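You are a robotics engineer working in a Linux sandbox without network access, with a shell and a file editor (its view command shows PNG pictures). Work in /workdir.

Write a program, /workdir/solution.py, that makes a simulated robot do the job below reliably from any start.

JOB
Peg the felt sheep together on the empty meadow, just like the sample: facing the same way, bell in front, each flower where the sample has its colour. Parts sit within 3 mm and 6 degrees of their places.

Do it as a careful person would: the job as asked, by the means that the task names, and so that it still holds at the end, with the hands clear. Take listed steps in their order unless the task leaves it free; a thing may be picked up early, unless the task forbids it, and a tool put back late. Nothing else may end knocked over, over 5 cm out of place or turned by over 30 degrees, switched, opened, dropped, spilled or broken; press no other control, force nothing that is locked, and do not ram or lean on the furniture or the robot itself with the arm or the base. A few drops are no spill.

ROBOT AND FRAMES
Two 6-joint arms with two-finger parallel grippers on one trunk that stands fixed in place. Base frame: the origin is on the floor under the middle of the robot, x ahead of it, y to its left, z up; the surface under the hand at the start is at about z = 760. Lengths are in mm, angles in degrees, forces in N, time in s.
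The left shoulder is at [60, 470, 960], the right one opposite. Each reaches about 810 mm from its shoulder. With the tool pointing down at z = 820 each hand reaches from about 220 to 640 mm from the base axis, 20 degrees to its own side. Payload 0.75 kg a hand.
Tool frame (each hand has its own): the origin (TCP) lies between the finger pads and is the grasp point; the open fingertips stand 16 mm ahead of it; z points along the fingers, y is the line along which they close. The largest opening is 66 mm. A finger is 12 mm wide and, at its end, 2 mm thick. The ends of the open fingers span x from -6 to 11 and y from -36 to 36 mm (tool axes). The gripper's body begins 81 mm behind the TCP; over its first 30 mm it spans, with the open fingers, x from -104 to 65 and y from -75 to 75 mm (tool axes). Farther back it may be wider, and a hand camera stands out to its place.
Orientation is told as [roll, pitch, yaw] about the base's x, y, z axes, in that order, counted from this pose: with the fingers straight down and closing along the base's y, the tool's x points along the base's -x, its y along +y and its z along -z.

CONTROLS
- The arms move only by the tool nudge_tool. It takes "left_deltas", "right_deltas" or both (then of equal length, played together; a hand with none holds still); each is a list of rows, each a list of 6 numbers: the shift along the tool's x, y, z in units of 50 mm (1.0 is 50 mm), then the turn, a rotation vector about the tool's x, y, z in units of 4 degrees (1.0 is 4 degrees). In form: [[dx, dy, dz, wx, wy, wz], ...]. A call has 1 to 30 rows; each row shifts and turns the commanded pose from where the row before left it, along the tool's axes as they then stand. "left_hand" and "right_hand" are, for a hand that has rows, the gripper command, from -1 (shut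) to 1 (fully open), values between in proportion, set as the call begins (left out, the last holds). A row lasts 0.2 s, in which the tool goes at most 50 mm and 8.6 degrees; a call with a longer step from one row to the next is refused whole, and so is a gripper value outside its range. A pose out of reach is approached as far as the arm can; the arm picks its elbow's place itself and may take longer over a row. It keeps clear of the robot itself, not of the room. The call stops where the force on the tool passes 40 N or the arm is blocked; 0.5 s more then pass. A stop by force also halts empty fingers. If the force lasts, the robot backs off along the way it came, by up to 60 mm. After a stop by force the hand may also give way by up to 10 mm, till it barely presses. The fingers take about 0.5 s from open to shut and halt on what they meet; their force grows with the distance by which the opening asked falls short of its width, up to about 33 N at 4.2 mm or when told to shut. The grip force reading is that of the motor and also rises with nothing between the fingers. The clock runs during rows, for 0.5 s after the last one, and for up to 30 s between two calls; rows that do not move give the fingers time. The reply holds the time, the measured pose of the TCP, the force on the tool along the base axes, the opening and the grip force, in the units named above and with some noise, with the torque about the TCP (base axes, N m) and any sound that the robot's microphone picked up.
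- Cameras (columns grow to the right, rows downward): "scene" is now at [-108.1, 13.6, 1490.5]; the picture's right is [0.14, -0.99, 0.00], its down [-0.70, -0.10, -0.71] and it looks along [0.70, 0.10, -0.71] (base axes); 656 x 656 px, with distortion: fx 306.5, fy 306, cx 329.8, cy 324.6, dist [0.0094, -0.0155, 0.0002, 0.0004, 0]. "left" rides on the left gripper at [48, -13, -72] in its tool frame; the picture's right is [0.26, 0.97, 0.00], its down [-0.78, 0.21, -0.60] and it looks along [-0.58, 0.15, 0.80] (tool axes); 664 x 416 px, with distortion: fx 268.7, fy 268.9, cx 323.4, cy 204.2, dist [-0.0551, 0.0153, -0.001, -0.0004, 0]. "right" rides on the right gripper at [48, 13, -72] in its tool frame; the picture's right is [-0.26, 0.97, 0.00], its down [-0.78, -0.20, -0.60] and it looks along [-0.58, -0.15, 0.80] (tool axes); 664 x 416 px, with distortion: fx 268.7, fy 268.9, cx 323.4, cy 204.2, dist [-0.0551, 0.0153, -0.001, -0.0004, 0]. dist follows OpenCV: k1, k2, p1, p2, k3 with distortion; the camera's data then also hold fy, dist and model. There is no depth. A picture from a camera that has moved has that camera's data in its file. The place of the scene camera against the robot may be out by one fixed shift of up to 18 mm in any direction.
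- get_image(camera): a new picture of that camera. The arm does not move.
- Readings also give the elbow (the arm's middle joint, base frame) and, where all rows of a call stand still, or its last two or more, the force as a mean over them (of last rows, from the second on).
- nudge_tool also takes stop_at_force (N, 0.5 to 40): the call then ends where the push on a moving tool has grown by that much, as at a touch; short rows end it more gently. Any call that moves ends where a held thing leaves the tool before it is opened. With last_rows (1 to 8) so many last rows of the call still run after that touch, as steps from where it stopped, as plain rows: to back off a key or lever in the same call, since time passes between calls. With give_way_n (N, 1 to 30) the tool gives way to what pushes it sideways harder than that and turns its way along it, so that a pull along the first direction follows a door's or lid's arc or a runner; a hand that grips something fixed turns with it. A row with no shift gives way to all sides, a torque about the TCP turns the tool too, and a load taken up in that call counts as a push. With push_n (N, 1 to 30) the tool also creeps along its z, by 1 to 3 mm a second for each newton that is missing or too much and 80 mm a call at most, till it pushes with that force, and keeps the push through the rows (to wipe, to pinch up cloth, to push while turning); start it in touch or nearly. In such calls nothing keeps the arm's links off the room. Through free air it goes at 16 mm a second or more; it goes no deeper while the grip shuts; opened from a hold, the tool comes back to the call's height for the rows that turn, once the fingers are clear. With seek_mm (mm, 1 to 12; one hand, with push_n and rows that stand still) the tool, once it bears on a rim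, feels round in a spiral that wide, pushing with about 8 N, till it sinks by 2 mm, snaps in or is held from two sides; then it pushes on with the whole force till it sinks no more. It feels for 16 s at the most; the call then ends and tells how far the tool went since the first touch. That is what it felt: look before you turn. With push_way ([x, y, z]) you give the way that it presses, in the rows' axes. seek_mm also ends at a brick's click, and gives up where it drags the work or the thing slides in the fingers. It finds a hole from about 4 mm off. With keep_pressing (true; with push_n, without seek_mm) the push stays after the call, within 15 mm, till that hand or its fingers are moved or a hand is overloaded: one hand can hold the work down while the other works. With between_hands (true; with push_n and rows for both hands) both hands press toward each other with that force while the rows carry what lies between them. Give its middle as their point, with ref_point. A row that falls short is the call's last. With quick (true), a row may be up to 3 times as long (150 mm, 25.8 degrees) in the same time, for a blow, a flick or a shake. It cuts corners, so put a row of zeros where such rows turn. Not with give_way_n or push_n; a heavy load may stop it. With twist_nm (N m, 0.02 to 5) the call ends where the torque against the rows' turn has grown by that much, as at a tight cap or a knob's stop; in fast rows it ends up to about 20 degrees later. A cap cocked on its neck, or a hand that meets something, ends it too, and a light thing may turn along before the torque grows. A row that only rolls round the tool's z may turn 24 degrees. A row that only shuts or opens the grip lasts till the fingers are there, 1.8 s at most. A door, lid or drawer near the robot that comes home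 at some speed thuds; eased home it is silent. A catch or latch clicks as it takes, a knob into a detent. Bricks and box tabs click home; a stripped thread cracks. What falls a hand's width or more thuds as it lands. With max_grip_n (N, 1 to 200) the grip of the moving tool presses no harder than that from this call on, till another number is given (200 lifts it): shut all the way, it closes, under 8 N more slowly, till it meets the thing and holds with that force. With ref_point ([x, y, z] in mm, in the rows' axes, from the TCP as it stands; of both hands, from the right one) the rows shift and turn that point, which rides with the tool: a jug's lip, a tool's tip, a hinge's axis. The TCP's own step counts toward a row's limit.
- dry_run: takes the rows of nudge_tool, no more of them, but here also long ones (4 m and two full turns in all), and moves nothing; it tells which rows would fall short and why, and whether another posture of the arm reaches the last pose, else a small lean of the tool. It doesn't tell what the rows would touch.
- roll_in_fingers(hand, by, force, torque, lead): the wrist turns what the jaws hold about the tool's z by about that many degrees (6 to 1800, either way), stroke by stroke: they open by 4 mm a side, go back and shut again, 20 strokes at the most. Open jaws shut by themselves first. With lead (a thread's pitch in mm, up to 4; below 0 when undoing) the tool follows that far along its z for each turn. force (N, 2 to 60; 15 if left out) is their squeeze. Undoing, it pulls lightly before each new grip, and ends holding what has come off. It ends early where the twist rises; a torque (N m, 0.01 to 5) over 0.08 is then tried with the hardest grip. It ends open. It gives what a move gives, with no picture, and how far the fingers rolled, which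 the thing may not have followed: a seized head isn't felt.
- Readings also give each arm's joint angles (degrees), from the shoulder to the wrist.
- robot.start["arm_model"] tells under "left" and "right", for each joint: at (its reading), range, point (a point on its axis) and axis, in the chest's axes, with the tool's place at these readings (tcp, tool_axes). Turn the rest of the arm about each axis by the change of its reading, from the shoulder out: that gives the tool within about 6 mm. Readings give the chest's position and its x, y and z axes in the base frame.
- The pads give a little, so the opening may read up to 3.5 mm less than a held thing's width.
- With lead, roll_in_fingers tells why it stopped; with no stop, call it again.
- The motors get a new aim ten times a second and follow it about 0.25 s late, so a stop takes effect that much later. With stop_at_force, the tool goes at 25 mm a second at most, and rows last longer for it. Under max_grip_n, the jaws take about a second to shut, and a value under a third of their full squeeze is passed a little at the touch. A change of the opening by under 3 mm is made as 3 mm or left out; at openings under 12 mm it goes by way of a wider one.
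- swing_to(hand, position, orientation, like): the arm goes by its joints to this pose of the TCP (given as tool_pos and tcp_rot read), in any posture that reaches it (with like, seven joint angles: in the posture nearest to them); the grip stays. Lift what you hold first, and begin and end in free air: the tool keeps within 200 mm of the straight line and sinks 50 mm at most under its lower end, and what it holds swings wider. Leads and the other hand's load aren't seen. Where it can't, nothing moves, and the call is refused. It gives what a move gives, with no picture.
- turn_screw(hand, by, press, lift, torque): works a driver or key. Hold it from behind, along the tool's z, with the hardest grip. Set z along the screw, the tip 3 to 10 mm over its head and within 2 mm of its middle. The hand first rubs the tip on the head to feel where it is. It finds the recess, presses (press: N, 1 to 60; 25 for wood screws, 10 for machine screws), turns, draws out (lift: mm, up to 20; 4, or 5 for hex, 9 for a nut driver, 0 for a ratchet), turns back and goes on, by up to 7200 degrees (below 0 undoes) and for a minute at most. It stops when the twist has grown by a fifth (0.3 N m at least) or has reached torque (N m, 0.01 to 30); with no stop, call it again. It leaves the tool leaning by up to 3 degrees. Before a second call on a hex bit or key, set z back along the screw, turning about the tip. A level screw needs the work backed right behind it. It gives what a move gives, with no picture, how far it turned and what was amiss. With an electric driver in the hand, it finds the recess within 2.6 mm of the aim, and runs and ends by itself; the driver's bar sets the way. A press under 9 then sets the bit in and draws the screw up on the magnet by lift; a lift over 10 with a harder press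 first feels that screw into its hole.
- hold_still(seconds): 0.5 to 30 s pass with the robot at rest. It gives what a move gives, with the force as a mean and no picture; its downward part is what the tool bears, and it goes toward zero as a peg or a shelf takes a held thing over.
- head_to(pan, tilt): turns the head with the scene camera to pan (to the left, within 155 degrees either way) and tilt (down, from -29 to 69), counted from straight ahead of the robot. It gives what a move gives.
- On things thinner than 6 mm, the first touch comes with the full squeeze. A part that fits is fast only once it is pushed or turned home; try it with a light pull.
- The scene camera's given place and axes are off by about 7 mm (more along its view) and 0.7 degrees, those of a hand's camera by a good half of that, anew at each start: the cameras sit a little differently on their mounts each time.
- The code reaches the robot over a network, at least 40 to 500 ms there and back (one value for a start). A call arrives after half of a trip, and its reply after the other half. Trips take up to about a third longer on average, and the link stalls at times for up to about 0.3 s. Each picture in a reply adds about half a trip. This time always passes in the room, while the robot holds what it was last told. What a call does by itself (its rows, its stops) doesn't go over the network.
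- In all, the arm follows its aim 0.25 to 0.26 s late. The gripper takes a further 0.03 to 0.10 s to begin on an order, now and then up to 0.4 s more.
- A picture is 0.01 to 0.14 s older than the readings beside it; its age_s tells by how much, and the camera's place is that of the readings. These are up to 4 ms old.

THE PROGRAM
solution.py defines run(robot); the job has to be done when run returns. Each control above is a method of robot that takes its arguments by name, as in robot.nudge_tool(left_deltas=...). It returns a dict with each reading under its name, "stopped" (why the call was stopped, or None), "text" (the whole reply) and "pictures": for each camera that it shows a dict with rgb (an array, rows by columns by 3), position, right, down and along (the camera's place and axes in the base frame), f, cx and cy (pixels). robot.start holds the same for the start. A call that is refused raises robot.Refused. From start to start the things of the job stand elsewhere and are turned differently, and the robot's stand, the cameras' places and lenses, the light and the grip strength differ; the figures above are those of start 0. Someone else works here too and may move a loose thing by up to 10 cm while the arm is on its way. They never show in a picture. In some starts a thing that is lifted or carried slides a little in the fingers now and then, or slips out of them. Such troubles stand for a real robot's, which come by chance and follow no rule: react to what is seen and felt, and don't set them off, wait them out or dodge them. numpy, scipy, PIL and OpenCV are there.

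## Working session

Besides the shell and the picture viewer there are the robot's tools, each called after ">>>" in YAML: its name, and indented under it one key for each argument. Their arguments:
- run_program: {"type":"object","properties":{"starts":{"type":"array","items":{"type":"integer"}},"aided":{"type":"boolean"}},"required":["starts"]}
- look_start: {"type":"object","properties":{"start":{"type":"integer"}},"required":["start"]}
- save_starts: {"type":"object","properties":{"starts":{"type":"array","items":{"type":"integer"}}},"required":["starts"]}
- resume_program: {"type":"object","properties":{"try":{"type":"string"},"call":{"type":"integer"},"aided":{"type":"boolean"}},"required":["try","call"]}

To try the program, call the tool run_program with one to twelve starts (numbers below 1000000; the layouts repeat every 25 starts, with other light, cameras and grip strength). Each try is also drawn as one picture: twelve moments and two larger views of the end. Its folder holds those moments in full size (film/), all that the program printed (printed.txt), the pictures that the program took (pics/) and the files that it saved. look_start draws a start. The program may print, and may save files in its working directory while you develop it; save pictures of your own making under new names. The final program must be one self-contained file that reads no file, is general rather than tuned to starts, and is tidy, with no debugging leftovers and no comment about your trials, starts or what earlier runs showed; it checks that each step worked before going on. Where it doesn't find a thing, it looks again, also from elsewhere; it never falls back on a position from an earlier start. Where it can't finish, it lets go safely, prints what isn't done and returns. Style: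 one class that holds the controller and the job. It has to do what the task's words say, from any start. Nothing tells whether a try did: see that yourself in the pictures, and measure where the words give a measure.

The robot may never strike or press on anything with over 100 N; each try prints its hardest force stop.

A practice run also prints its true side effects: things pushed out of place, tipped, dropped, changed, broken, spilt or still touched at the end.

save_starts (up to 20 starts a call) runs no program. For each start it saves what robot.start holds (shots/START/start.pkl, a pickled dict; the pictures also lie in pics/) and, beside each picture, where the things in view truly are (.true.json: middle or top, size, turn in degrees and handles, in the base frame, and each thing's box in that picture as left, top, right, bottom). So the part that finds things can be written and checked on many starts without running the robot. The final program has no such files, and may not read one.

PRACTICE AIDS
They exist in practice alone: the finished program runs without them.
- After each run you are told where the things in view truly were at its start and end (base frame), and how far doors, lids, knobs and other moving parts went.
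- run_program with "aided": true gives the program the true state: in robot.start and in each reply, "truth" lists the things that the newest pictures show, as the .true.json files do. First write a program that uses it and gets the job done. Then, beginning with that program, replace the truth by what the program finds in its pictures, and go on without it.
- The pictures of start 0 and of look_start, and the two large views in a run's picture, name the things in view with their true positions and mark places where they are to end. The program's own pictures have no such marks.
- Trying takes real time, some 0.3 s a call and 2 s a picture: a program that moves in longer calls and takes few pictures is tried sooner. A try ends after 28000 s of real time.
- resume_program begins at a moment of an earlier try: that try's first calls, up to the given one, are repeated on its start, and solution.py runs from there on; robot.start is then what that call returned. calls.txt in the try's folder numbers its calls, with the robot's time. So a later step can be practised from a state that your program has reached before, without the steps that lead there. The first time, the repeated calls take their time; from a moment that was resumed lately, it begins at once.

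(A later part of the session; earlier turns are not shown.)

```bash
cd /workdir && wc -l src/*.py && cat src/h_job.py
```

```text
   165 src/a_geom.py
   458 src/b_shapes.py
   409 src/c_vision.py
   290 src/e_motion.py
   295 src/f_survey.py
   143 src/g_plan.py
   412 src/h_job.py
  2172 total

    # ------------------------------------------------------------ handling a part

    def above(self, hand, pose, least_lift):
        """The pose, raised till the gripper is clear with its fingers wide open or with what they hold."""
        held = self.arms[hand].holds
        points = np.r_[finger_points(pose, self.arms[hand].opening if held else FULL_OPEN), carry(pose, BODY_POINTS)]
        if held:
            points = np.r_[points, cloud(place(held.shape, pose @ held.in_hand))]
        return shift(z=max(least_lift, -headroom(relief(self.things), points)[MARGINS.index(10 if held else 5.5)])) @ pose

    def spot(self, view, part, doubt, reach):
        """Find a part again near where it was; tells how well it matches."""
        found = recognise([view], part.shape, [part.pose], self.scene_round(part.pose[:3, 3], part), part.floor, doubt, reach)
        if found.rating < FAINT or found.match < 0.4:
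            return 0.0
        part.pose = found.pose
        return found.match

    def pick(self, way):
        """Take a part, looking at it from afar and from near, and lift it clear.

        Tells whether it was taken; it is left if it lies otherwise than the way was planned for."""
        hand, part = way.hand, way.part
        self.last_spot, planned = part.pose[:3, 3], part.pose
        self.travel(hand, self.above(hand, part.pose @ way.pose @ shift(z=-15), HOVER))
        far = self.look(hand)
        match = self.spot(far, part, (5, 5, 1.5, 2, 2, 6), 14)
        if match < CLEAR_MATCH and not np.isfinite(part.floor):
            self.find_again(far, part)
        elif not match:
            raise Trouble(f"the {part.kind} part is not where it should be")
        change = difference(part.pose, planned)
        if norm(change[:3]) > 10 or norm(change[3:]) > 20:
            return False
        self.grip(hand, way.width + OPEN_PLAY)
        self.straight(hand, withdrawn(part.pose @ way.pose, 14), 8)
        views = [self.look(hand), far]
        if not self.spot(views[0], part, (2, 2, 1.5, 1, 1, 3), 4):
            raise Trouble(f"the {part.kind} part is not seen from near by")
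        part.doubt = np.array([2, 2, 2.5, 2, 2, 4])
        fit(views, [part], self.scene_round(part.pose[:3, 3], part), (4, 2.5, 2),
            loose_rig(views, part.pose[:3, 3], (0.7, 0.7, 0.7, 0.15, 0.15, 0.15)))
        self.close_in(hand, part.pose @ way.pose, 2.0 if part.kind in FLAT or part.upset else 0.0)
        self.take(way)
        return True

    def close_in(self, hand, tool, sink):
        """Bring the open fingers down round a part; for a flat one they sink so much deeper, or onto what it lies on."""
        self.straight(hand, withdrawn(tool, 6), 5, within=3)
        self.edge(hand, np.zeros(3), [withdrawn(tool, height)[:3, 3] for height in (3, -sink)], free=False)
        for _ in range(3):
            miss = (self.tool_at(hand) - tool)[:3, 3]
            if norm(miss[:2]) < 1.8 and -3 - sink < miss[2] < 1.5 - sink / 2:
                break
            self.edge(hand, np.zeros(3), [withdrawn(tool, -sink)[:3, 3]], free=miss[2] < 4)

    def take(self, way):
        """Shut the fingers on a part, lift it clear and see that it is held well."""
        hand, part, arm = way.hand, way.part, self.arms[way.hand]
        tool, soft = self.tool_at(hand), part.kind in COLOURS
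        self.grip(hand, 0, max_grip_n=KINDS[part.kind].squeeze)
        if not (0.3 * way.width if soft else way.width - 3.5) < arm.opening < way.width + 3:
            self.misses += [carry(part.pose, KINDS[part.kind].middle)] * bool(arm.opening < 3)
            self.release(hand, way.width + OPEN_PLAY)
            raise Trouble(f"the fingers missed the {part.kind} part")
        if part.kind in ("ear", "tuft") and way.width < 20:
            self.grip(hand, 0, max_grip_n=FIRM_GRIP)
        self.loose.remove(part)
        in_hand = inv(tool) @ part.pose
        part.in_hand = shift(y=-carry(in_hand, way.point)[1]) @ in_hand
        part.pivot = inv(part.in_hand) @ shift(*carry(part.in_hand, way.point))
        part.width, part.floor, arm.holds = way.width, -np.inf, part
        if soft:
            part.shape = squashed(part.shape, way.point, way.pose[:3, 1], arm.opening / way.width)
        self.lift(hand, shift(z=14) @ tool, 4, free=False)
        self.lift(hand, self.above(hand, self.tool_at(hand), 16), 8)
        self.check_hold(hand, [self.look(hand)])

    def check_hold(self, hand, views, carried=False):
        """See how the part sits in the fingers, where it may have turned or, if it was carried, slid."""
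        part = self.arms[hand].holds
        scene, ahead, tries = self.scene_round(part.pose[:3, 3]), (part.pose @ part.pivot - views[0].pose)[:3, 3], []
        turned_poses = [part.pose @ part.pivot @ turn("y", angle) @ inv(part.pivot) for angle in (0, -18, 18)]
        slid_poses = [shift(*step) @ part.pose for step in (*np.outer((8, -8), ahead / norm(ahead)), (0, 0, -6))]
        for pose in turned_poses + slid_poses * bool(carried):
            trial = place(part.shape, pose, (1, 0.5, 1, 4, 8, 4))
            trial.pivot = part.pivot
            fit(views, [trial], scene, (8, 5, 3, 2))
            trial.rating = rate(views, trial, scene) * (0.85 * (trial.count > 40 and trial.match > 0.6) if tries else 1)
            tries.append(trial)
            if tries[0].match > 0.85:
                break
        part.pose = max(tries, key=lambda trial: trial.rating).pose
        part.in_hand = inv(self.tool_at(hand)) @ part.pose

    def release(self, hand, opening):
        """Open the fingers, draw them up and away, and open them fully."""
        arm = self.arms[hand]
        part, arm.holds = arm.holds, None
        if part:
            part.shape, part.pivot = SHAPES[part.kind], shift(*SHAPES[part.kind][0].centre)
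            self.loose.append(part)
        self.grip(hand, opening)
        self.lift(hand, withdrawn(self.tool_at(hand), 14), 4, free=False)
        self.lift(hand, self.above(hand, self.tool_at(hand) @ shift(z=-15), 15), 8)
        self.grip(hand, FULL_OPEN)

    def put_down(self, hand, way):
        """Put the held part into the seat or on the place that a way leads to, and see that it stays there."""
        part = self.arms[hand].holds
        if not np.isfinite(way.cost):
            raise Trouble(f"the {part.kind} part has nowhere to go")
        if way.rest.seat:
            return self.insert(hand, way.rest.seat, way.symmetry)
        tool = way.rest.pose @ way.symmetry @ inv(part.in_hand)
        self.lay(hand, shift(z=room_cost(way.land, tool, part.width, RELEASE_PLAY)[1]) @ tool)
        part.pose = way.rest.pose
        self.find_again(self.look(hand), part)
        if part.upset:
            self.inspect(part)

    def lay(self, hand, tool):
        """Bring the tool down to a pose from above and let go."""
        self.last_spot = np.r_[tool[:2, 3], TABLE]
        self.travel(hand, self.above(hand, tool, 25))
        self.straight(hand, shift(z=5) @ tool)
        self.edge(hand, np.zeros(3), [tool[:3, 3] + [0, 0, z] for z in (3, 1, -1)], free=False)
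        self.release(hand, self.arms[hand].holds.width + RELEASE_PLAY)

    def group_of(self, seat):
        """The meadow or the rack that a seat belongs to, and all that stands on it."""
        if seat.base is not self.rack:
            return self.built
        return [self.rack.part] + [part for part in self.loose if self.level_at(part.pose[:3, 3]) == TABLE + RACK_TOP]

    def watch(self, hand, seat, earlier=None):
        """Set the other hand's camera where it sees the part meet its seat from the side, across an earlier view."""
        other, side, tip = OTHER[hand], self.tool_at(hand)[:3, 1], carry(self.arms[hand].holds.pose, seat.tip)

        def penalty(back):
            apart = 90 - np.abs(angle_between(back, earlier.pose[:3, 3] - tip) - 90) if earlier else 90
            return 1 - np.abs(back @ side) + 3 * np.abs(back[:, 2] - 0.4) + 5 * ramp(apart, 65, 15)

        sights = np.r_[mouth(seat) + ring(7, z=1, count=6), tip + ring(7, z=4, count=6), [tip + [0, 0, 12]]]
        pose = self.viewpoint(other, sights, 140, penalty, [seat.base.part])
        if pose is not None:
            self.travel(other, pose)

    def settle(self):
        """Take all seated parts to be right in their places."""
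        for seat in self.seats:
            if seat.part:
                seat.part.pose = settled(seat, seat.part.pose)

    def measure(self, hand, seat, part, earlier=()):
        """Fit the work, and then a seat's base and the part at it, to new pictures of both hands and to earlier ones."""
        views = [self.look(hand), self.look(OTHER[hand]), *earlier]
        self.settle()
        base, held = seat.base.part, self.arms[hand].holds
        group = [thing for thing in self.group_of(seat) if thing is not part]
        others = self.scene_round(mouth(seat), part, *group)
        base.shape = STANDING_BODY if base.shape is BODY else base.shape
        whole = track(views, merged(group, group[0].pose), group[0].pose, mouth(seat), others + [part])
        views = whole.views
        if whole.match < 0.25:
            raise Trouble(f"the place of the {part.kind} part is not where it should be")
        move_with(group, whole.pose)
        if base is group[0]:
            base, rest = whole, []
            whole.doubt = np.array([1.5, 1.5, 1.5, 0.5, 0.5, 1])
        else:
            rest = [place(merged([thing for thing in group if thing is not base], whole.pose), whole.pose, [1e-3] * 6)]
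            base.doubt, base.pivot = np.array([2, 2, 1, 0.5, 0.5, 2.5]), shift(*carry(inv(base.pose), mouth(seat)))
        if held:
            part.pose = self.tool_at(hand) @ part.in_hand
            self.check_hold(hand, views, self.tip_offset(hand, seat)[2] > 3)
        else:
            part.pose = settled(seat, part.pose)
        part.doubt = np.array([1.5, 0.7, 1.5, 3, 6, 3] if held else [1.5, 1.5, 3, 4, 4, 4])
        fit(views, [base, part] + rest, others, (12,) * (part.kind == "body") + (8, 5, 3, 2),
            loose_rig(views, mouth(seat), (1.5, 1.5, 1.5, 0.3, 0.3, 0.3)), mouth(seat))
        move_with(group, whole.pose)
        if part.match < 0.3:
            raise Trouble(f"the {part.kind} part is not seen where it should be")
        if held:
            part.in_hand = inv(self.tool_at(hand)) @ part.pose

    def tip_offset(self, hand, seat):
        """Where the held part's peg or hole is, from the mouth of its seat."""
        return carry(self.arms[hand].holds.pose, seat.tip) - mouth(seat)

    def press(self, hand, seat, radius, depth):
        """Lower the held part's peg or hole to this depth in its seat, and there lead it once round a small loop."""
        arm = self.arms[hand]
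        height = self.tip_offset(hand, seat)[2]
        heights = np.linspace(height, -depth, int(abs(height + depth) / 2.5) + 2)[1:]
        targets = mouth(seat) + np.r_[np.outer(heights, UP), ring(radius, z=-depth, count=5), [[0, 0, -depth]] * 2]
        path = self.fine_path(hand, carry(arm.holds.in_hand, seat.tip), targets)
        ways = senses(np.vstack([arm.joints, path]))
        ways[:, 1] = 1
        self.drive(hand, np.vstack([path + arm.sag + ways * JOINT_FRICTION, path[-1] + arm.sag]))

    def sink(self, hand, seat, radius, depth, goal):
        """Press the held part lightly on its seat, and on down to the goal as long as it is seen to go in straight.

        Tells whether it is in."""
        part = self.arms[hand].holds
        sighted = part.in_hand
        self.edge(hand, carry(part.in_hand, seat.tip), [mouth(seat, 2)])
        for extra in (0, 2, 4, 6):
            self.press(hand, seat, radius, depth)
            part.in_hand = sighted
            self.measure(hand, seat, part)
            offset = self.tip_offset(hand, seat)
            sunk, aside = -offset[2], norm(offset[:2])
            if sunk < SUNK or aside > max(3.5, 2 + 0.3 * sunk) or seat_error(seat, part.pose)[1] > 14:
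                return False
            if sunk > max(0.8 * goal - 0.5, 3.5):
                return True
            radius, depth = 1.2, min(goal + extra, 9) if sunk < 4 else goal + extra
        return sunk > 0.55 * goal

    def seating(self, hand, seat, symmetry):
        """The tool's pose with the held part in its seat; a little askew if the arm cannot reach it otherwise."""
        part, tip = self.arms[hand].holds, shift(*seat.tip)
        tools = seat_pose(seat) @ tip @ SLANTS @ inv(tip) @ symmetry @ inv(part.in_hand)
        reached = np.isfinite(self.strain(hand, tools, 3) + self.strain(hand, shift(z=seat.depth + 10) @ tools, 3))
        if not reached.any():
            raise Trouble(f"the {part.kind} part sits badly in the fingers")
        return tools[np.argmax(reached)]

    def insert(self, hand, seat, symmetry):
        """Bring the held part over a seat, sight it from two sides, press it in, let go and see where it is."""
        part = self.arms[hand].holds

        def tool(height):
            return shift(z=height) @ self.seating(hand, seat, symmetry)

        self.last_spot = np.r_[mouth(seat)[:2], TABLE]
        self.travel(hand, self.above(hand, tool(seat.depth), 25))
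        self.straight(hand, tool(seat.depth + 10))
        self.watch(hand, seat)
        self.measure(hand, seat, part)
        for radius, depth in PECKS:
            self.straight(hand, tool(seat.depth + 5.5), 3, within=3)
            earlier = self.look(OTHER[hand])
            self.watch(hand, seat, earlier)
            self.measure(hand, seat, part, [earlier])
            cost, short = room_cost(relief(self.things), tool(0), part.width, RELEASE_PLAY, seat.depth - seat.peck + 1)
            if not np.isfinite(cost):
                raise Trouble(f"the {part.kind} part sits badly in the fingers")
            if seat_error(seat, part.pose)[1] > 4 or norm(self.tip_offset(hand, seat)[:2]) > 4:
                self.straight(hand, tool(seat.depth + 5.5), 3, within=3)
            if self.sink(hand, seat, radius, depth, seat.depth - (short or -1)):
                break
            self.lift(hand, shift(z=6 - min(self.tip_offset(hand, seat)[2], 0)) @ self.tool_at(hand), 3, free=False)
        else:
            raise Trouble(f"the {part.kind} part does not go in")
        self.release(hand, part.width + RELEASE_PLAY)
        part.pose, part.floor, part.upset = seat_pose(seat) @ symmetry, seat_floor(seat), False
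        self.measure(hand, seat, part)
        group = self.group_of(seat)
        level = shift(*group[0].pose[:2, 3], TABLE) @ turn("z", heading(group[0].pose[:2, 0]))
        move_with(group + [part] * (part not in group), level)

    def sway(self, views, seat):
        """Fit the body and what it bears apart from the meadow; tells how far its nose or its tail is out of place."""
        self.settle()
        first, middle = self.built.index(seat.part), mouth(seat)
        groups, views = (self.built[:first], self.built[first:]), best_views(views, middle, [], 6)
        things = [place(merged(group, group[0].pose), group[0].pose, doubt) for group, doubt in zip(groups, SWAY_DOUBTS)]
        for searches in ((10, 6, 4), (4, 2.5, 2)):
            fit(views, things, [], searches, loose_rig(views, middle, (1.5, 1.5, 1.5, 0.2, 0.2, 0.2)))
        for group, thing in zip(groups, things):
            move_with(group, thing.pose)
        ends = [(NECK - 10, 0, 0), (TAIL, 0, 0)]
        return norm((carry(seat.part.pose, ends) - carry(seat_pose(seat), ends))[:, :2]).max() * (things[1].match > 0.4)

    def straighten(self, seat):
        """Take hold of the body where it stands, and lead it to its place."""
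        part, grasps = seat.part, GRASPS[seat.kind]
        land = relief(self.without(part))
        way = best_way(part, self.hold_costs(land, part.pose @ grasps.pose, grasps.width, spare=6) + grasps.cost)
        if not np.isfinite(way.cost):
            raise Trouble("the body has swayed and is out of reach")
        hand, meadow = way.hand, self.ground.part
        self.travel(hand, self.above(hand, part.pose @ way.pose @ shift(z=-15), 25))
        far = self.look(hand)
        self.straight(hand, withdrawn(part.pose @ way.pose, 25), 8)
        others = self.scene_round(mouth(seat), *self.built)
        whole = track([self.look(hand), far], merged(self.built, meadow.pose), meadow.pose, mouth(seat), others)
        move_with(self.built, whole.pose)
        self.close_in(hand, part.pose @ way.pose, 0.0)
        self.grip(hand, 0, max_grip_n=KINDS[part.kind].squeeze)
        self.straight(hand, shift(z=1) @ seat_pose(seat) @ way.pose, 3, free=False)
        self.settle()
        self.release(hand, FULL_OPEN)

    # ------------------------------------------------------------ the job

    def advance(self, seat):
        """Take a part and put it into a seat, or down where it can be taken better."""
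        onward = self.onward_costs(seat, self.things)
        way = self.choose_way(seat, onward)
        if not np.isfinite(way.cost):
            seat.tries += 2
            raise Trouble(f"no {seat.kind} part is in reach")
        self.failures.append((seat.kind, way.pose))
        if self.pick(way):
            part, then = way.part, self.held_way(way.hand, seat, onward, way.detours)
            self.put_down(way.hand, then)
            if then.rest.seat is seat:
                if not sits_well(seat, part.pose):
                    raise Trouble(f"the {seat.kind} part does not sit well")
                self.loose.remove(part)
                seat.part = part
        self.failures.pop()

    def fetch_early(self, part):
        """Bring a part nearer if the growing sheep would stand in the way to it."""
        seat = [seat for seat in self.seats if seat.kind == part.kind][-1]
        sheep, picks = [stand_in(other) for other in self.seats[:self.seats.index(seat)]], self.pick_costs(part)
        if self.pick_costs(part, sheep).min() > picks.min() + 2:
            detours = self.detours(part, self.onward_costs(seat, self.built + sheep), also=sheep)
            way = best_way(part, picks + detours.costs)
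            if np.isfinite(way.cost) and self.pick(way):
                self.put_down(way.hand, self.best_rest(way.hand, detours))

    def put_away(self, hand):
        """Put down the held part where it can be taken again, or else anyhow on a free place of the table."""
        part = self.arms[hand].holds
        seat = next(seat for seat in self.seats if seat.kind == part.kind and not seat.part)
        with contextlib.suppress(Trouble):
            self.lift(hand, self.above(hand, self.tool_at(hand), 20), free=False)
            self.check_hold(hand, [self.look(hand)])
            self.put_down(hand, self.best_rest(hand, self.detours(part, self.onward_costs(seat, self.things)), 2 * REST_SPARE))
        for spot, lean in itertools.product(self.free_spots(self.things), (10, 35)):
            if self.arms[hand].holds:
                tool = shift(*spot) @ pointing(heading(spot - self.arms[hand].shoulder), lean)
                low = min(lowest(part.shape, tool @ part.in_hand), lowest(gripper(FULL_OPEN), tool))
                with contextlib.suppress(Trouble):
                    self.lay(hand, shift(z=TABLE + 1 - low) @ tool)

    def let_go(self):
        """Put down what a hand still holds, and leave both hands open and clear."""
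        for hand, arm in self.arms.items():
            if arm.holds:
                self.put_away(hand)
            if arm.holds or arm.opening < FULL_OPEN - 3:
                self.release(hand, arm.opening + RELEASE_PLAY)

    def review(self):
        """Let go, look at everything anew, and set the body straight if it has swayed on its legs."""
        self.let_go()
        views = self.overview(self.ground.part.pose[:3, 3], STANCES[:4])
        self.take_stock(views)
        seat = next(seat for seat in self.seats if seat.kind == "body")
        self.swayed = seat.part and self.sway(views, seat) > MOST_SWAY
        if self.swayed and self.straightenings < MOST_STRAIGHTENINGS:
            self.straightenings += 1
            with contextlib.suppress(Trouble):
                self.straighten(seat)
            self.review()

    def attempt(self, step, *arguments):
        """Do a step; if it does not work, let go and take stock again."""
        for step in [functools.partial(step, *arguments)] + [self.review] * 3:
            try:
                return step()
            except Exception as trouble:
                print(f"{trouble}; looking again")
        raise Trouble("the arms cannot go on")

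    def next_seat(self):
        """The first empty seat that has all that it rests on, and has not been given up."""
        for seat in self.seats:
            needs = RESTS_ON.get(seat.kind, ())
            if not seat.part and seat.base.part and seat.tries < MOST_TRIES and all(
                    other.part for other in self.seats if other.kind in needs):
                return seat
        return None

    def build(self):
        """Find everything, fill one seat after another, and look the sheep over."""
        self.take_stock(self.begin())
        self.seats = []
        for stage in self.stages:
            self.seats += self.order_of(stage, self.seats)
        for part in [part for part in self.loose if part.kind not in RACKED]:
            if part in self.loose:
                self.attempt(self.fetch_early, part)
        while seat := self.next_seat():
            seat.tries += 1
            self.attempt(self.advance, seat)
            if not self.next_seat():
                self.attempt(self.review)

    def work(self):
        """Do the job as far as it goes, take the hands away and tell how it went."""
        for step in (self.build, self.let_go, lambda: self.park("left"), lambda: self.park("right")):
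            try:
                step()
            except Exception as trouble:
                print(trouble)
        missing = [seat.kind for seat in self.seats if not seat.part] if self.seats else ["the whole sheep"]
        missing += ["setting the body straight"] * bool(self.swayed)
        print("not done: " + ", ".join(missing) if missing else "the sheep is finished")


def run(robot):
    SheepBuilder(robot).work()
```

```bash
cd /workdir && cat src/f_survey.py src/g_plan.py
```

```text
    # ------------------------------------------------------------ taking stock

    def stance(self, hand, target, swing, lean, spin, distance, back):
        """A pose high above the work from which the hand's camera takes in the target and what is round it."""
        arm, side = self.arms[hand], 1 if hand == "left" else -1
        outward = heading(target - arm.shoulder)
        pose = pointing(outward + swing * side, lean, spin * side)
        pose[:3, 3] = target - [back, 0, 0] - pose[:3, :3] @ (turn("y", -22)[:3, 2] * distance + arm.mount[:3, 3])
        pose[2, 3] += max(0, SURVEY_HEIGHT - lowest(gripper(FULL_OPEN), pose))
        poses = np.array([shift(*turn("z", outward)[:3, 0] * -step) @ pose for step in range(0, 400, 10)])
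        return poses[np.argmin(np.maximum(self.strain(hand, poses), 0.9))]

    def overview(self, target, stances):
        views = []
        for hand in HANDS:
            self.park(OTHER[hand])
            for stance in stances:
                with contextlib.suppress(Trouble):
                    self.travel(hand, self.stance(hand, target, *stance))
                    views.append(self.look(hand))
        return views

    def rough_meadows(self):
        """Rough poses of what may be the empty meadow, as the head sees it from one way after another."""
        for pan, tilt in ((0, 45), (25, 50), (-25, 50), (0, 30)):
            for hand in HANDS:
                self.park(hand)
            self.robot.head_to(pan=pan, tilt=tilt)
            picture = self.robot.get_image(camera="scene")["pictures"]["scene"]
            for patch in green_patches(make_view(picture, given_camera(picture), self.tints["scene"]))[:1]:
                yield patch.pose

    def find_mount(self, hand, views):
        """Where the hand's camera sits, from the fingers in its pictures."""
        rig = Record(doubt=np.array([6, 6, 6, 0.4, 0.4, 0.4]), poses=lambda state: len(views) * [
            shift(*state[:3]) @ CAMERA_MOUNT[hand] @ twist(np.r_[0, 0, 0, state[3:]])])
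        for view in views:
            view.pose, view.fingers = CAMERA_MOUNT[hand], []
        fit(views, [place(views[0].own, np.eye(4), [1e-3] * 6)], searches=(40, 25, 12, 6, 3, 2), rig=rig)
        self.arms[hand].mount = views[0].pose

    def calibrate(self, views, things, searches, others=()):
        """Fit these things together with the errors of the joint readings."""
        begin = np.concatenate([self.arms[hand].offsets for hand in HANDS])

        def poses(state):
            for hand, offsets in zip(HANDS, (begin + state).reshape(2, 6)):
                self.arms[hand].offsets = offsets
            return [self.aimed(view).pose for view in views]

        fit(views, things, others, searches, Record(doubt=np.tile(OFFSET_DOUBT, 2), poses=poses))

    def calibrate_on_meadow(self, views, rough):
        """Calibrate cameras and arms; the meadow's rim is fitted first, then its holes either way round."""
        for hand, arm in self.arms.items():
            arm.offsets = np.zeros(6)
            self.find_mount(hand, [view for view in views if view.hand == hand])
        rim = place(MEADOW[:2], rough, (30, 30, 0.01, 0.01, 0.01, 15))
        self.calibrate(views, [rim], (45, 30, 18, 10, 5))
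        tries = [place(MEADOW, rim.pose @ turn("z", angle), LEVEL_DOUBT) for angle in (0, 180)]
        for meadow in tries:
            fit(views, [meadow], searches=(5, 3))
        self.ground.part = max(tries, key=lambda thing: thing.match)
        self.calibrate(views, [self.ground.part], (4, 2.5))
        return self.ground.part.match > 0.7

    def read_sample(self, views):
        """Learn from the sample which colour goes where and which way the sheep faces."""
        spots = [spots_of(views, colour, TABLE + 43, 10)[:3] for colour in COLOURS]
        fits = [(*align(FLOWER_HOLES, [seen[k] for k in order]), [COLOURS[k] for k in order])
                for seen in itertools.product(*spots) for order in itertools.permutations(range(4))]
        pose, errors, colours = min(fits, key=lambda found: found[1].max(), default=(None, np.array([np.inf]), None))
        if errors.max() > 4:
            return False
        ground = Thing(part=place(MEADOW, pose))
        ways = [sum(sheep_seats(ground, colours, facing), []) for facing in (0, 180)]
        heads = np.array([[carry(seat_pose(seat), KINDS["head"].middle) for seat in seats if seat.kind == "head"]
                          for seats in ways])
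        facing = int(np.argmax(vote(views, "black", heads)))
        things = [ground.part] + [stand_in(seat) for seat in ways[facing]]
        points = carry(inv(pose), np.concatenate([cloud(thing)[::5] for thing in things]))
        self.fixtures = [place([piece(points[ConvexHull(points).vertices], None, like="sample")], pose)]
        self.stages = sheep_seats(self.ground, colours, 180 * facing)
        self.seats = sum(self.stages, [])
        return True

    def begin(self):
        """Find the meadow, calibrate the arms on it and read the sample."""
        for rough in self.rough_meadows():
            views = self.overview(carry(rough, [0, 0, MEADOW_TOP]), STANCES)
            if self.calibrate_on_meadow(views, rough):
                break
        else:
            raise Trouble("the empty meadow is not in sight")
        for offset in ((130, -130, 0), (130, 130, 0), None):
            if self.read_sample(views):
                return views
            if offset:
                views += self.overview(self.ground.part.pose[:3, 3] + offset, STANCES[1:4])
        raise Trouble("the sample is not in sight")

    @property
    def built(self):
        return [seat.part for seat in [self.ground] + self.seats if seat.part]

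    @property
    def things(self):
        return self.built + self.loose + self.fixtures + [self.rack.part] * bool(self.rack.part)

    def without(self, part):
        return [thing for thing in self.things if thing is not part]

    def scene_round(self, point, *but, reach=190):
        return [thing for thing in self.things if thing not in but and norm(thing.pose[:2, 3] - point[:2]) < reach
                + 100 * (thing is self.rack.part)]

    def level_at(self, spot):
        """The height of the table, the rack or the meadow at a spot."""
        for support, top in ((self.rack.part, RACK_TOP), (self.ground.part, MEADOW_TOP)):
            if support and clearance(support.shape, support.pose, [[spot[0], spot[1], TABLE + 7]]) < 0:
                return TABLE + top
        return TABLE

    def refind_meadow(self, views):
        old = self.ground.part.pose
        shape = merged(self.built, old)
        found = recognise(best_views(views, carry(old, [0, 0, 20]), []), shape, [old], [], doubt=LEVEL_DOUBT, reach=15)
        if found.rating < SURE:
            for spot in [spot for spot in spots_of(views, "grass", TABLE + MEADOW_TOP, 55)[:3]
                         if norm(spot - self.fixtures[0].pose[:3, 3]) > 90]:
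                poses = [shift(*spot[:2], TABLE) @ turn("z", yaw) for yaw in range(0, 360, 15)]
                found = max(found, recognise(best_views(views, spot, []), shape, poses, [], doubt=LEVEL_DOUBT, reach=35),
                            key=lambda thing: thing.rating)
        if found.rating > LIKELY:
            move_with(self.built, found.pose)

    def check_seats(self, views):
        """See which of the seats that were worked on hold their part; one that sits badly counts as loose.

        A part that was once seen to sit well keeps its seat unless it is clearly seen to have left it.
        Gives the seats whose part cannot be made out."""
        unseen = []
        for seat in sorted(self.seats, key=lambda seat: bool(seat.part)):
            covered = any(other.part and seat.kind in RESTS_ON.get(other.kind, ()) for other in self.seats)
            if seat.tries and seat.base.part and not covered:
                old, seat.part = seat.part, None
                poses = [old.pose] if old else list(seat_pose(seat) @ symmetries(seat.kind)[:4])
                poses += [shift(z=z) @ pose for z in (5, 10) for pose in poses]
                part = self.recognise_part(views, seat.kind, poses, seat_floor(seat), (3, 3, 3, 4, 4, 4), 4)
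                if part.rating < (SURE if old else LIKELY):
                    seat.part = old
                    unseen += [seat] * bool(old and part.rating < LIKELY)
                elif sits_well(seat, part.pose, 1.6 if old or seat.tries > 3 else 1.2):
                    seat.part = old or part
                else:
                    self.loose.append(part)
        return unseen

    def recognise_part(self, views, kind, poses, floor=-np.inf, doubt=USUAL_DOUBT, reach=8):
        """A part fitted from the likeliest of these poses; if it seems to rest on a level, it is laid exactly on it."""
        middle = carry(poses[0], KINDS[kind].middle)
        scene = self.scene_round(middle)
        part = recognise(best_views(views, middle, scene), SHAPES[kind], poses, scene, floor, doubt, reach)
        if part.rating:
            middle = carry(part.pose, KINDS[kind].middle)
            gap = lowest(part.shape, part.pose) - self.level_at(middle)
            if abs(gap) < 5 and not np.isfinite(floor):
                part.pose = shift(z=-gap) @ part.pose
            part.kind, part.upset = kind, bool(part.pose[2, 2] < 0.7)
            part.rating *= self.unclaimed(middle) * self.credit(middle)
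        return part

    def find_again(self, view, part):
        """See anew how a loose part lies, for it may lie in another way than was thought; forget it if it is not there."""
        info = KINDS[part.kind]
        middle = carry(part.pose, info.middle)
        self.loose.remove(part)
        best = self.recognise_part([view], part.kind, [part.pose], reach=14)
        if best.rating < CERTAIN or best.match < CLEAR_MATCH:
            tries = [self.recognise_part([view], part.kind, resting(part.kind, [tilt], middle, self.level_at(middle)),
                                         doubt=FALLEN_DOUBT, reach=14) for tilt in info.usual + info.fallen + info.tipping]
            other = max(tries, key=lambda found: found.rating)
            best = other if other.rating > 1.1 * best.rating else best
        if best.rating < LIKELY:
            raise Trouble(f"the {part.kind} part is not where it should be")
        part.pose, part.upset, part.rating = best.pose, best.upset, best.rating
        self.loose.append(part)

    def inspect(self, part):
        """Look at a loose part from near by."""
        middle = carry(part.pose, KINDS[part.kind].middle)
        for hand in sorted(HANDS, key=lambda hand: norm(self.arms[hand].shoulder - middle)):
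            self.park(OTHER[hand])
            pose = self.viewpoint(hand, middle + ring(14, z=3, count=6), 140, lambda back: 4 * np.abs(back[:, 2] - 0.8), [part])
            if pose is not None:
                self.travel(hand, pose)
                return self.find_again(self.look(hand), part)

    def unclaimed(self, point):
        return all(clearance(thing.shape, thing.pose, [point]) > 2 for thing in self.things)

    def credit(self, points):
        """How far a likeness at these points is believed: less far from the meadow, and where the fingers met nothing."""
        far = ramp(norm(points[..., :2] - self.ground.part.pose[:2, 3]), 340, 440)
        return 1 - 0.2 * far - 0.2 * np.any([norm(points - miss) < 20 for miss in self.misses], 0)

    def wanted(self, kind):
        return (sum(seat.kind == kind and not seat.part for seat in self.seats)
                - sum(part.kind == kind for part in self.loose))

    def candidates(self, views, kind, level, height, count):
        """The clearest unclaimed spots at which a part of a kind may rest on a level, with its middle so much higher."""
        info = KINDS[kind]
        for stuff in info.stuffs:
            spots = (spot for spot in spots_of(views, stuff, level + height, info.radius, self.credit)
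                     if self.unclaimed(spot) and any(level in (self.level_at(point), TABLE + RACK_FLOOR)
                                                     for point in spot + ring(12, count=4)))
            yield from itertools.islice(spots, count)

    def find_loose(self, views, kind, fallen, count, enough):
        """Add up to so many parts of a kind that rest in the usual way, or in any way and on anything."""
        info, found, full = KINDS[kind], [], len(self.loose) + count
        racked = kind in RACKED and not fallen
        tilts, doubt = (info.usual + info.fallen + info.tipping, FALLEN_DOUBT) if fallen else (info.usual, USUAL_DOUBT)
        heights = np.unique([round(carry(resting(kind, [tilt], np.zeros(2), 0, 360)[0], info.middle)[2] / 8) * 8
                             for tilt in tilts])
        for level, height in itertools.product((TABLE, TABLE + RACK_TOP, TABLE + MEADOW_TOP) if fallen else
                                               (TABLE + RACK_FLOOR * racked,), heights):
            for spot in self.candidates(views, kind, level, height, count + 3):
                poses = [pose for pose in resting(kind, tilts, spot, level)
                         if abs(carry(pose, info.middle)[2] - spot[2]) < 6]
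                part = self.recognise_part(views, kind, poses, TABLE + RACK_TOP + 2 if racked else -np.inf,
                                           doubt, info.radius)
                (self.loose if part.rating > (CERTAIN if fallen else SURE) else found).append(part)
                if len(self.loose) == full:
                    return True
        for part in sorted(found, key=lambda part: -part.rating):
            if len(self.loose) < full and part.rating > enough and self.unclaimed(carry(part.pose, info.middle)):
                self.loose.append(part)
        return len(self.loose) == full

    def find_rack(self):
        """The rack, from the legs and flowers that stand in it."""
        racked = [part for part in self.loose if part.kind in RACKED and np.isfinite(part.floor)]
        holes = [np.array(RACK_WIDE_HOLES if part.kind == "leg" else RACK_FLOWER_HOLES) for part in racked]
        spots = np.array([part.pose[:3, 3] for part in racked])
        best = []
        for i, j in itertools.combinations(range(len(racked)), 2):
            for pair in itertools.product(holes[i], holes[j]):
                local = carry(inv(align(pair, spots[[i, j]])[0]), spots)[:, :2]
                matches = [(hole, spot) for mine, at, spot in zip(holes, local, spots) for hole in mine if norm(hole - at) < 3]
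                best = max(best, matches, key=len)
        if len(best) > 4 or (len(best) > 2 and not self.rack.part):
            self.rack.part = place(RACK, align(*zip(*best))[0])

    def find_sign(self, views):
        for spot in [spot for spot in spots_of(views, "wool", TABLE + 14, 22) if self.unclaimed(spot)][:3]:
            poses = [shift(*spot[:2], TABLE) @ turn("z", yaw) for yaw in range(0, 180, 15)]
            sign = recognise(best_views(views, spot, self.things), SIGN, poses, self.things, reach=30)
            if sign.rating > LIKELY:
                self.fixtures[1:] = [sign]
                return

    def take_stock(self, views):
        """Find where everything is now, looking again from elsewhere while a part is missing."""
        middle = self.ground.part.pose[:3, 3]
        targets = [self.last_spot, middle + [-170, 0, 0], middle + [0, 200, 0], middle + [0, -200, 0]]
        known, self.loose = self.loose, []
        self.refind_meadow(views)
        unseen = self.check_seats(views)
        for old in known:
            part = self.recognise_part(views, old.kind, [old.pose], old.floor, reach=5)
            if part.rating > SURE and self.wanted(old.kind) > 0:
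                self.loose.append(part)
        while True:
            for fallen, kind in itertools.product((False, True), KINDS):
                if self.wanted(kind) > 0:
                    lenient = len(targets) < 4 if fallen else kind in RACKED
                    self.find_loose(views, kind, fallen, self.wanted(kind), LIKELY if lenient else SURE)
                if kind == "leg":
                    self.find_rack()
            if not targets or not any(self.wanted(kind) > 0 for kind in KINDS):
                break
            views = views + self.overview(targets.pop(0), STANCES[1:4])
        for seat in unseen:
            if self.find_loose(views, seat.kind, True, 1, CERTAIN):
                seat.part = None
        if len(self.fixtures) < 2:
            self.find_sign(views)
        for part in list(self.loose):
            if not np.isfinite(part.floor) and (part.upset or part.rating < (SURE if part.kind in PEGGED else CERTAIN)):
                with contextlib.suppress(Trouble):
                    self.inspect(part)
        self.table += [thing.pose[:2, 3] for thing in self.things]

    # ------------------------------------------------------------ choosing grasps
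    # Tables of costs have one row for each hand and one column for each grasp.

    def reach_cost(self, hand, poses):
        """What it costs to hold the tool at these poses and a little above them; a stretched arm is less steady."""
        costs, lean = np.full(len(poses), np.inf), angle_between(poses[:, :3, 2], np.array(DOWN))
        fair = np.flatnonzero(lean < MOST_LEAN)
        gap = lowest(GRIPPER_BODY, poses[fair]) - TABLE
        costs[fair] = (self.strain(hand, poses[fair]) + (lean[fair] / 50) ** 2 + ramp(lean[fair], 58, MOST_LEAN)
                       + np.where(gap > 2, 3 * ramp(gap, 7, 2), np.inf))
        fair = np.isfinite(costs)
        elbow = self.joints_for(hand, poses[fair])[:, 2]
        costs[fair] += (0.5 * self.strain(hand, shift(z=HOVER) @ poses[fair])
                        + 3 * ramp(elbow, 65, 25) ** 2 + 3 * ramp(elbow, 40, 25))
        return costs

    def hold_costs(self, land, poses, widths, play=OPEN_PLAY, spare=0.0):
        """What it costs to hold these widths with the tool at these poses, among the things of a relief."""
        costs = np.array([self.reach_cost(hand, poses) for hand in HANDS])
        fair = np.isfinite(costs).any(0)
        if fair.any():
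            costs[:, fair] += room_cost(land, poses[fair], np.broadcast_to(widths, fair.shape)[fair], play, spare)[0]
        return costs

    def seat_costs(self, land, seat, grasps):
        """What it costs to fill a seat with these grasps, for each of the part's symmetries."""
        tools = (seat_pose(seat) @ symmetries(seat.kind)[:, None] @ grasps.pose).reshape(-1, 4, 4)
        keys = tools.reshape(-1, 16) @ np.sqrt(np.arange(2, 18))
        _, first, same = np.unique(keys.round(5), return_index=True, return_inverse=True)
        count = len(grasps.width)
        costs = self.hold_costs(land, tools[first], grasps.width[first % count], RELEASE_PLAY, seat.depth - seat.peck)
        return costs[:, same].reshape(2, -1, count)

    def onward_costs(self, seat, things):
        """What it costs to fill a seat among these things."""
        return self.seat_costs(relief(things), seat, GRASPS[seat.kind]).min(1)

    def own_costs(self, kind):
        """What each grasp of a kind costs by itself; one like a grasp that has failed costs more."""
        grasps = GRASPS[kind]
        return grasps.cost + sum(1.5 * ramp(norm((grasps.pose - pose)[:, :3, 1:3].reshape(-1, 6)), 0.6, 0.2)
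                                 for failed, pose in self.failures if failed == kind)

    def pick_costs(self, part, also=()):
        """What it costs to take a part; the fingertips may come to rest on what it lies on."""
        land, grasps = relief(self.without(part) + list(also)), GRASPS[part.kind]
        return self.hold_costs(land, part.pose @ grasps.pose, grasps.width, spare=PICK_SPARE) + self.own_costs(part.kind)

    def order_of(self, seats, earlier):
        """An order for the seats of a stage in which those filled first are least in the way."""
        def cost_as_last(seat):
            others = [stand_in(other) for other in earlier + seats if other is not seat]
            return np.min(self.onward_costs(seat, self.built + others) + GRASPS[seat.kind].cost) + 0.5 * (seat.kind in COLOURS)

        seats, order = list(seats), []
        while len(seats) > 1:
            order.insert(0, min(seats, key=cost_as_last))
            seats.remove(order[0])
        return seats + order

    def free_spots(self, things, count=8):
        """Places on the table, well apart, that are far from these things and near the robot."""
        table = ConvexHull(self.table).equations
        grid = np.stack(np.meshgrid(np.arange(240, 660, 15), np.arange(-330, 330, 15)), -1).reshape(-1, 2)
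        grid = grid[(grid @ table[:, :2].T + table[:, 2]).max(1) < -5]
        room = KDTree(np.concatenate([cloud(thing)[:, :2] for thing in things])).query(grid)[0]
        spots = []
        for spot in grid[np.argsort(0.1 * norm(grid - [360, 0]) - np.minimum(room, 60))]:
            if all(norm(spot - other) > 65 for other in spots):
                spots.append(spot)
        return [np.r_[spot, TABLE] for spot in spots[:count]]

    def rests_for(self, part, things, land):
        """Free places where a part can be put down on its way: poses on the table or the rack, and seats in the rack."""
        kind, info, rack, rests = part.kind, KINDS[part.kind], self.rack.part, []
        spots, points = self.free_spots(things), thinned(SHAPES[kind], 12)
        if rack and kind in ("body", "head", "collar"):
            spots += list(carry(rack.pose, [(x, 0, RACK_TOP) for x in (19, 78, 138)]))
        for tilts, step, cost, steady in ((info.usual * (kind not in PEGGED), 15, 0.0, True),
                                          (info.fallen * (part.upset or kind == "tuft"), 30, 2.0, True),
                                          (info.tipping * part.upset, 30, 9.0, False)):
            for spot in spots:
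                rests += [Record(pose=pose, seat=None, cost=cost, steady=steady)
                          for pose in resting(kind, tilts, spot, spot[2], step)
                          if headroom(land, carry(pose, points))[MARGINS.index(10)] > -10.5]
        holes = RACK_WIDE_HOLES if kind in ("leg", "ear") else RACK_NARROW_HOLES if kind in PEGGED else []
        for hole, yaw in itertools.product(holes if rack else (), range(0, 360, 15)):
            seat = new_seat(kind, self.rack, shift(*hole, RACK_FLOOR + (kind == "ear")) @ turn("z", yaw), 9)
            if all(norm(thing.pose[:2, 3] - seat_pose(seat)[:2, 3]) > 30 for thing in self.loose if thing is not part):
                rests.append(Record(pose=seat_pose(seat), seat=seat, cost=1.0, steady=True))
        return rests

    def detours(self, part, onward, hop=HOP, also=()):
        """The rests for a part, what it costs to get on from each, and the costs of going by way of the best one.

        The way from a rest may lead over further rests; each time the part is put down costs a hop.
        Where the part tips over, the way on is not known, and the rest's own cost stands for it."""
        things, grasps, own = self.without(part) + list(also), GRASPS[part.kind], self.own_costs(part.kind)
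        land = relief(things)
        rests = self.rests_for(part, things, land)
        holds = np.array([self.hold_costs(land, rest.pose @ grasps.pose, grasps.width, spare=PICK_SPARE)
                          for rest in rests]).reshape(-1, *onward.shape)
        costs = np.full(onward.shape, np.inf)
        for _ in range(3):
            values = np.where([rest.steady for rest in rests], (holds + own + np.minimum(onward, costs)).min((1, 2)), hop)
            values += [hop + rest.cost for rest in rests]
            costs = (holds + values[:, None, None]).min(0, initial=np.inf)
        return Record(land=land, rests=rests, values=values, costs=costs)

    def best_rest(self, hand, detours, spare=REST_SPARE):
        """The best place to put down the part in the fingers."""
        part, best = self.arms[hand].holds, Record(cost=np.inf)
        for rest, value in zip(detours.rests, np.minimum(detours.values, 30)):
            turns = symmetries(part.kind) if part.kind in PEGGED else np.eye(4)[None]
            tools = rest.pose @ turns @ inv(part.in_hand)
            costs = self.hold_costs(detours.land, tools, part.width, RELEASE_PLAY, spare)[HANDS.index(hand)] + value
            if costs.min() < best.cost:
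                best = Record(cost=costs.min(), rest=rest, symmetry=turns[np.argmin(costs)], land=detours.land)
        return best

    def choose_way(self, seat, onward):
        """The part, the hand and the grasp with which to begin filling a seat."""
        picks = {part: self.pick_costs(part) for part in self.loose if part.kind == seat.kind}
        hop, ideal = hop_cost(seat), np.min(onward + GRASPS[seat.kind].cost)
        best = min((best_way(part, costs + onward) for part, costs in picks.items()),
                   key=lambda way: way.cost, default=Record(cost=np.inf))
        for part in sorted(picks, key=lambda part: picks[part].min())[:2]:
            if best.cost > hop + 1 + picks[part].min() + ideal:
                detours = self.detours(part, onward, hop)
                best = min(best, best_way(part, picks[part] + detours.costs, detours), key=lambda way: way.cost)
        return best

    def held_way(self, hand, seat, onward, detours):
        """How the part in the fingers goes on: into its seat, or to a rest, with one of its symmetries."""
        part = self.arms[hand].holds
        hold = Record(pose=inv(part.in_hand)[None], width=np.array([part.width]))
        costs = self.seat_costs(relief(self.things), seat, hold)[HANDS.index(hand), :, 0]
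        way = Record(cost=costs.min(), rest=Record(seat=seat), symmetry=symmetries(part.kind)[np.argmin(costs)])
        if way.cost > hop_cost(seat) + 3 + np.min(onward + GRASPS[part.kind].cost):
            detours = detours or self.detours(part, onward, hop_cost(seat))
            way = min(way, self.best_rest(hand, detours), key=lambda way: way.cost)
        return way
```

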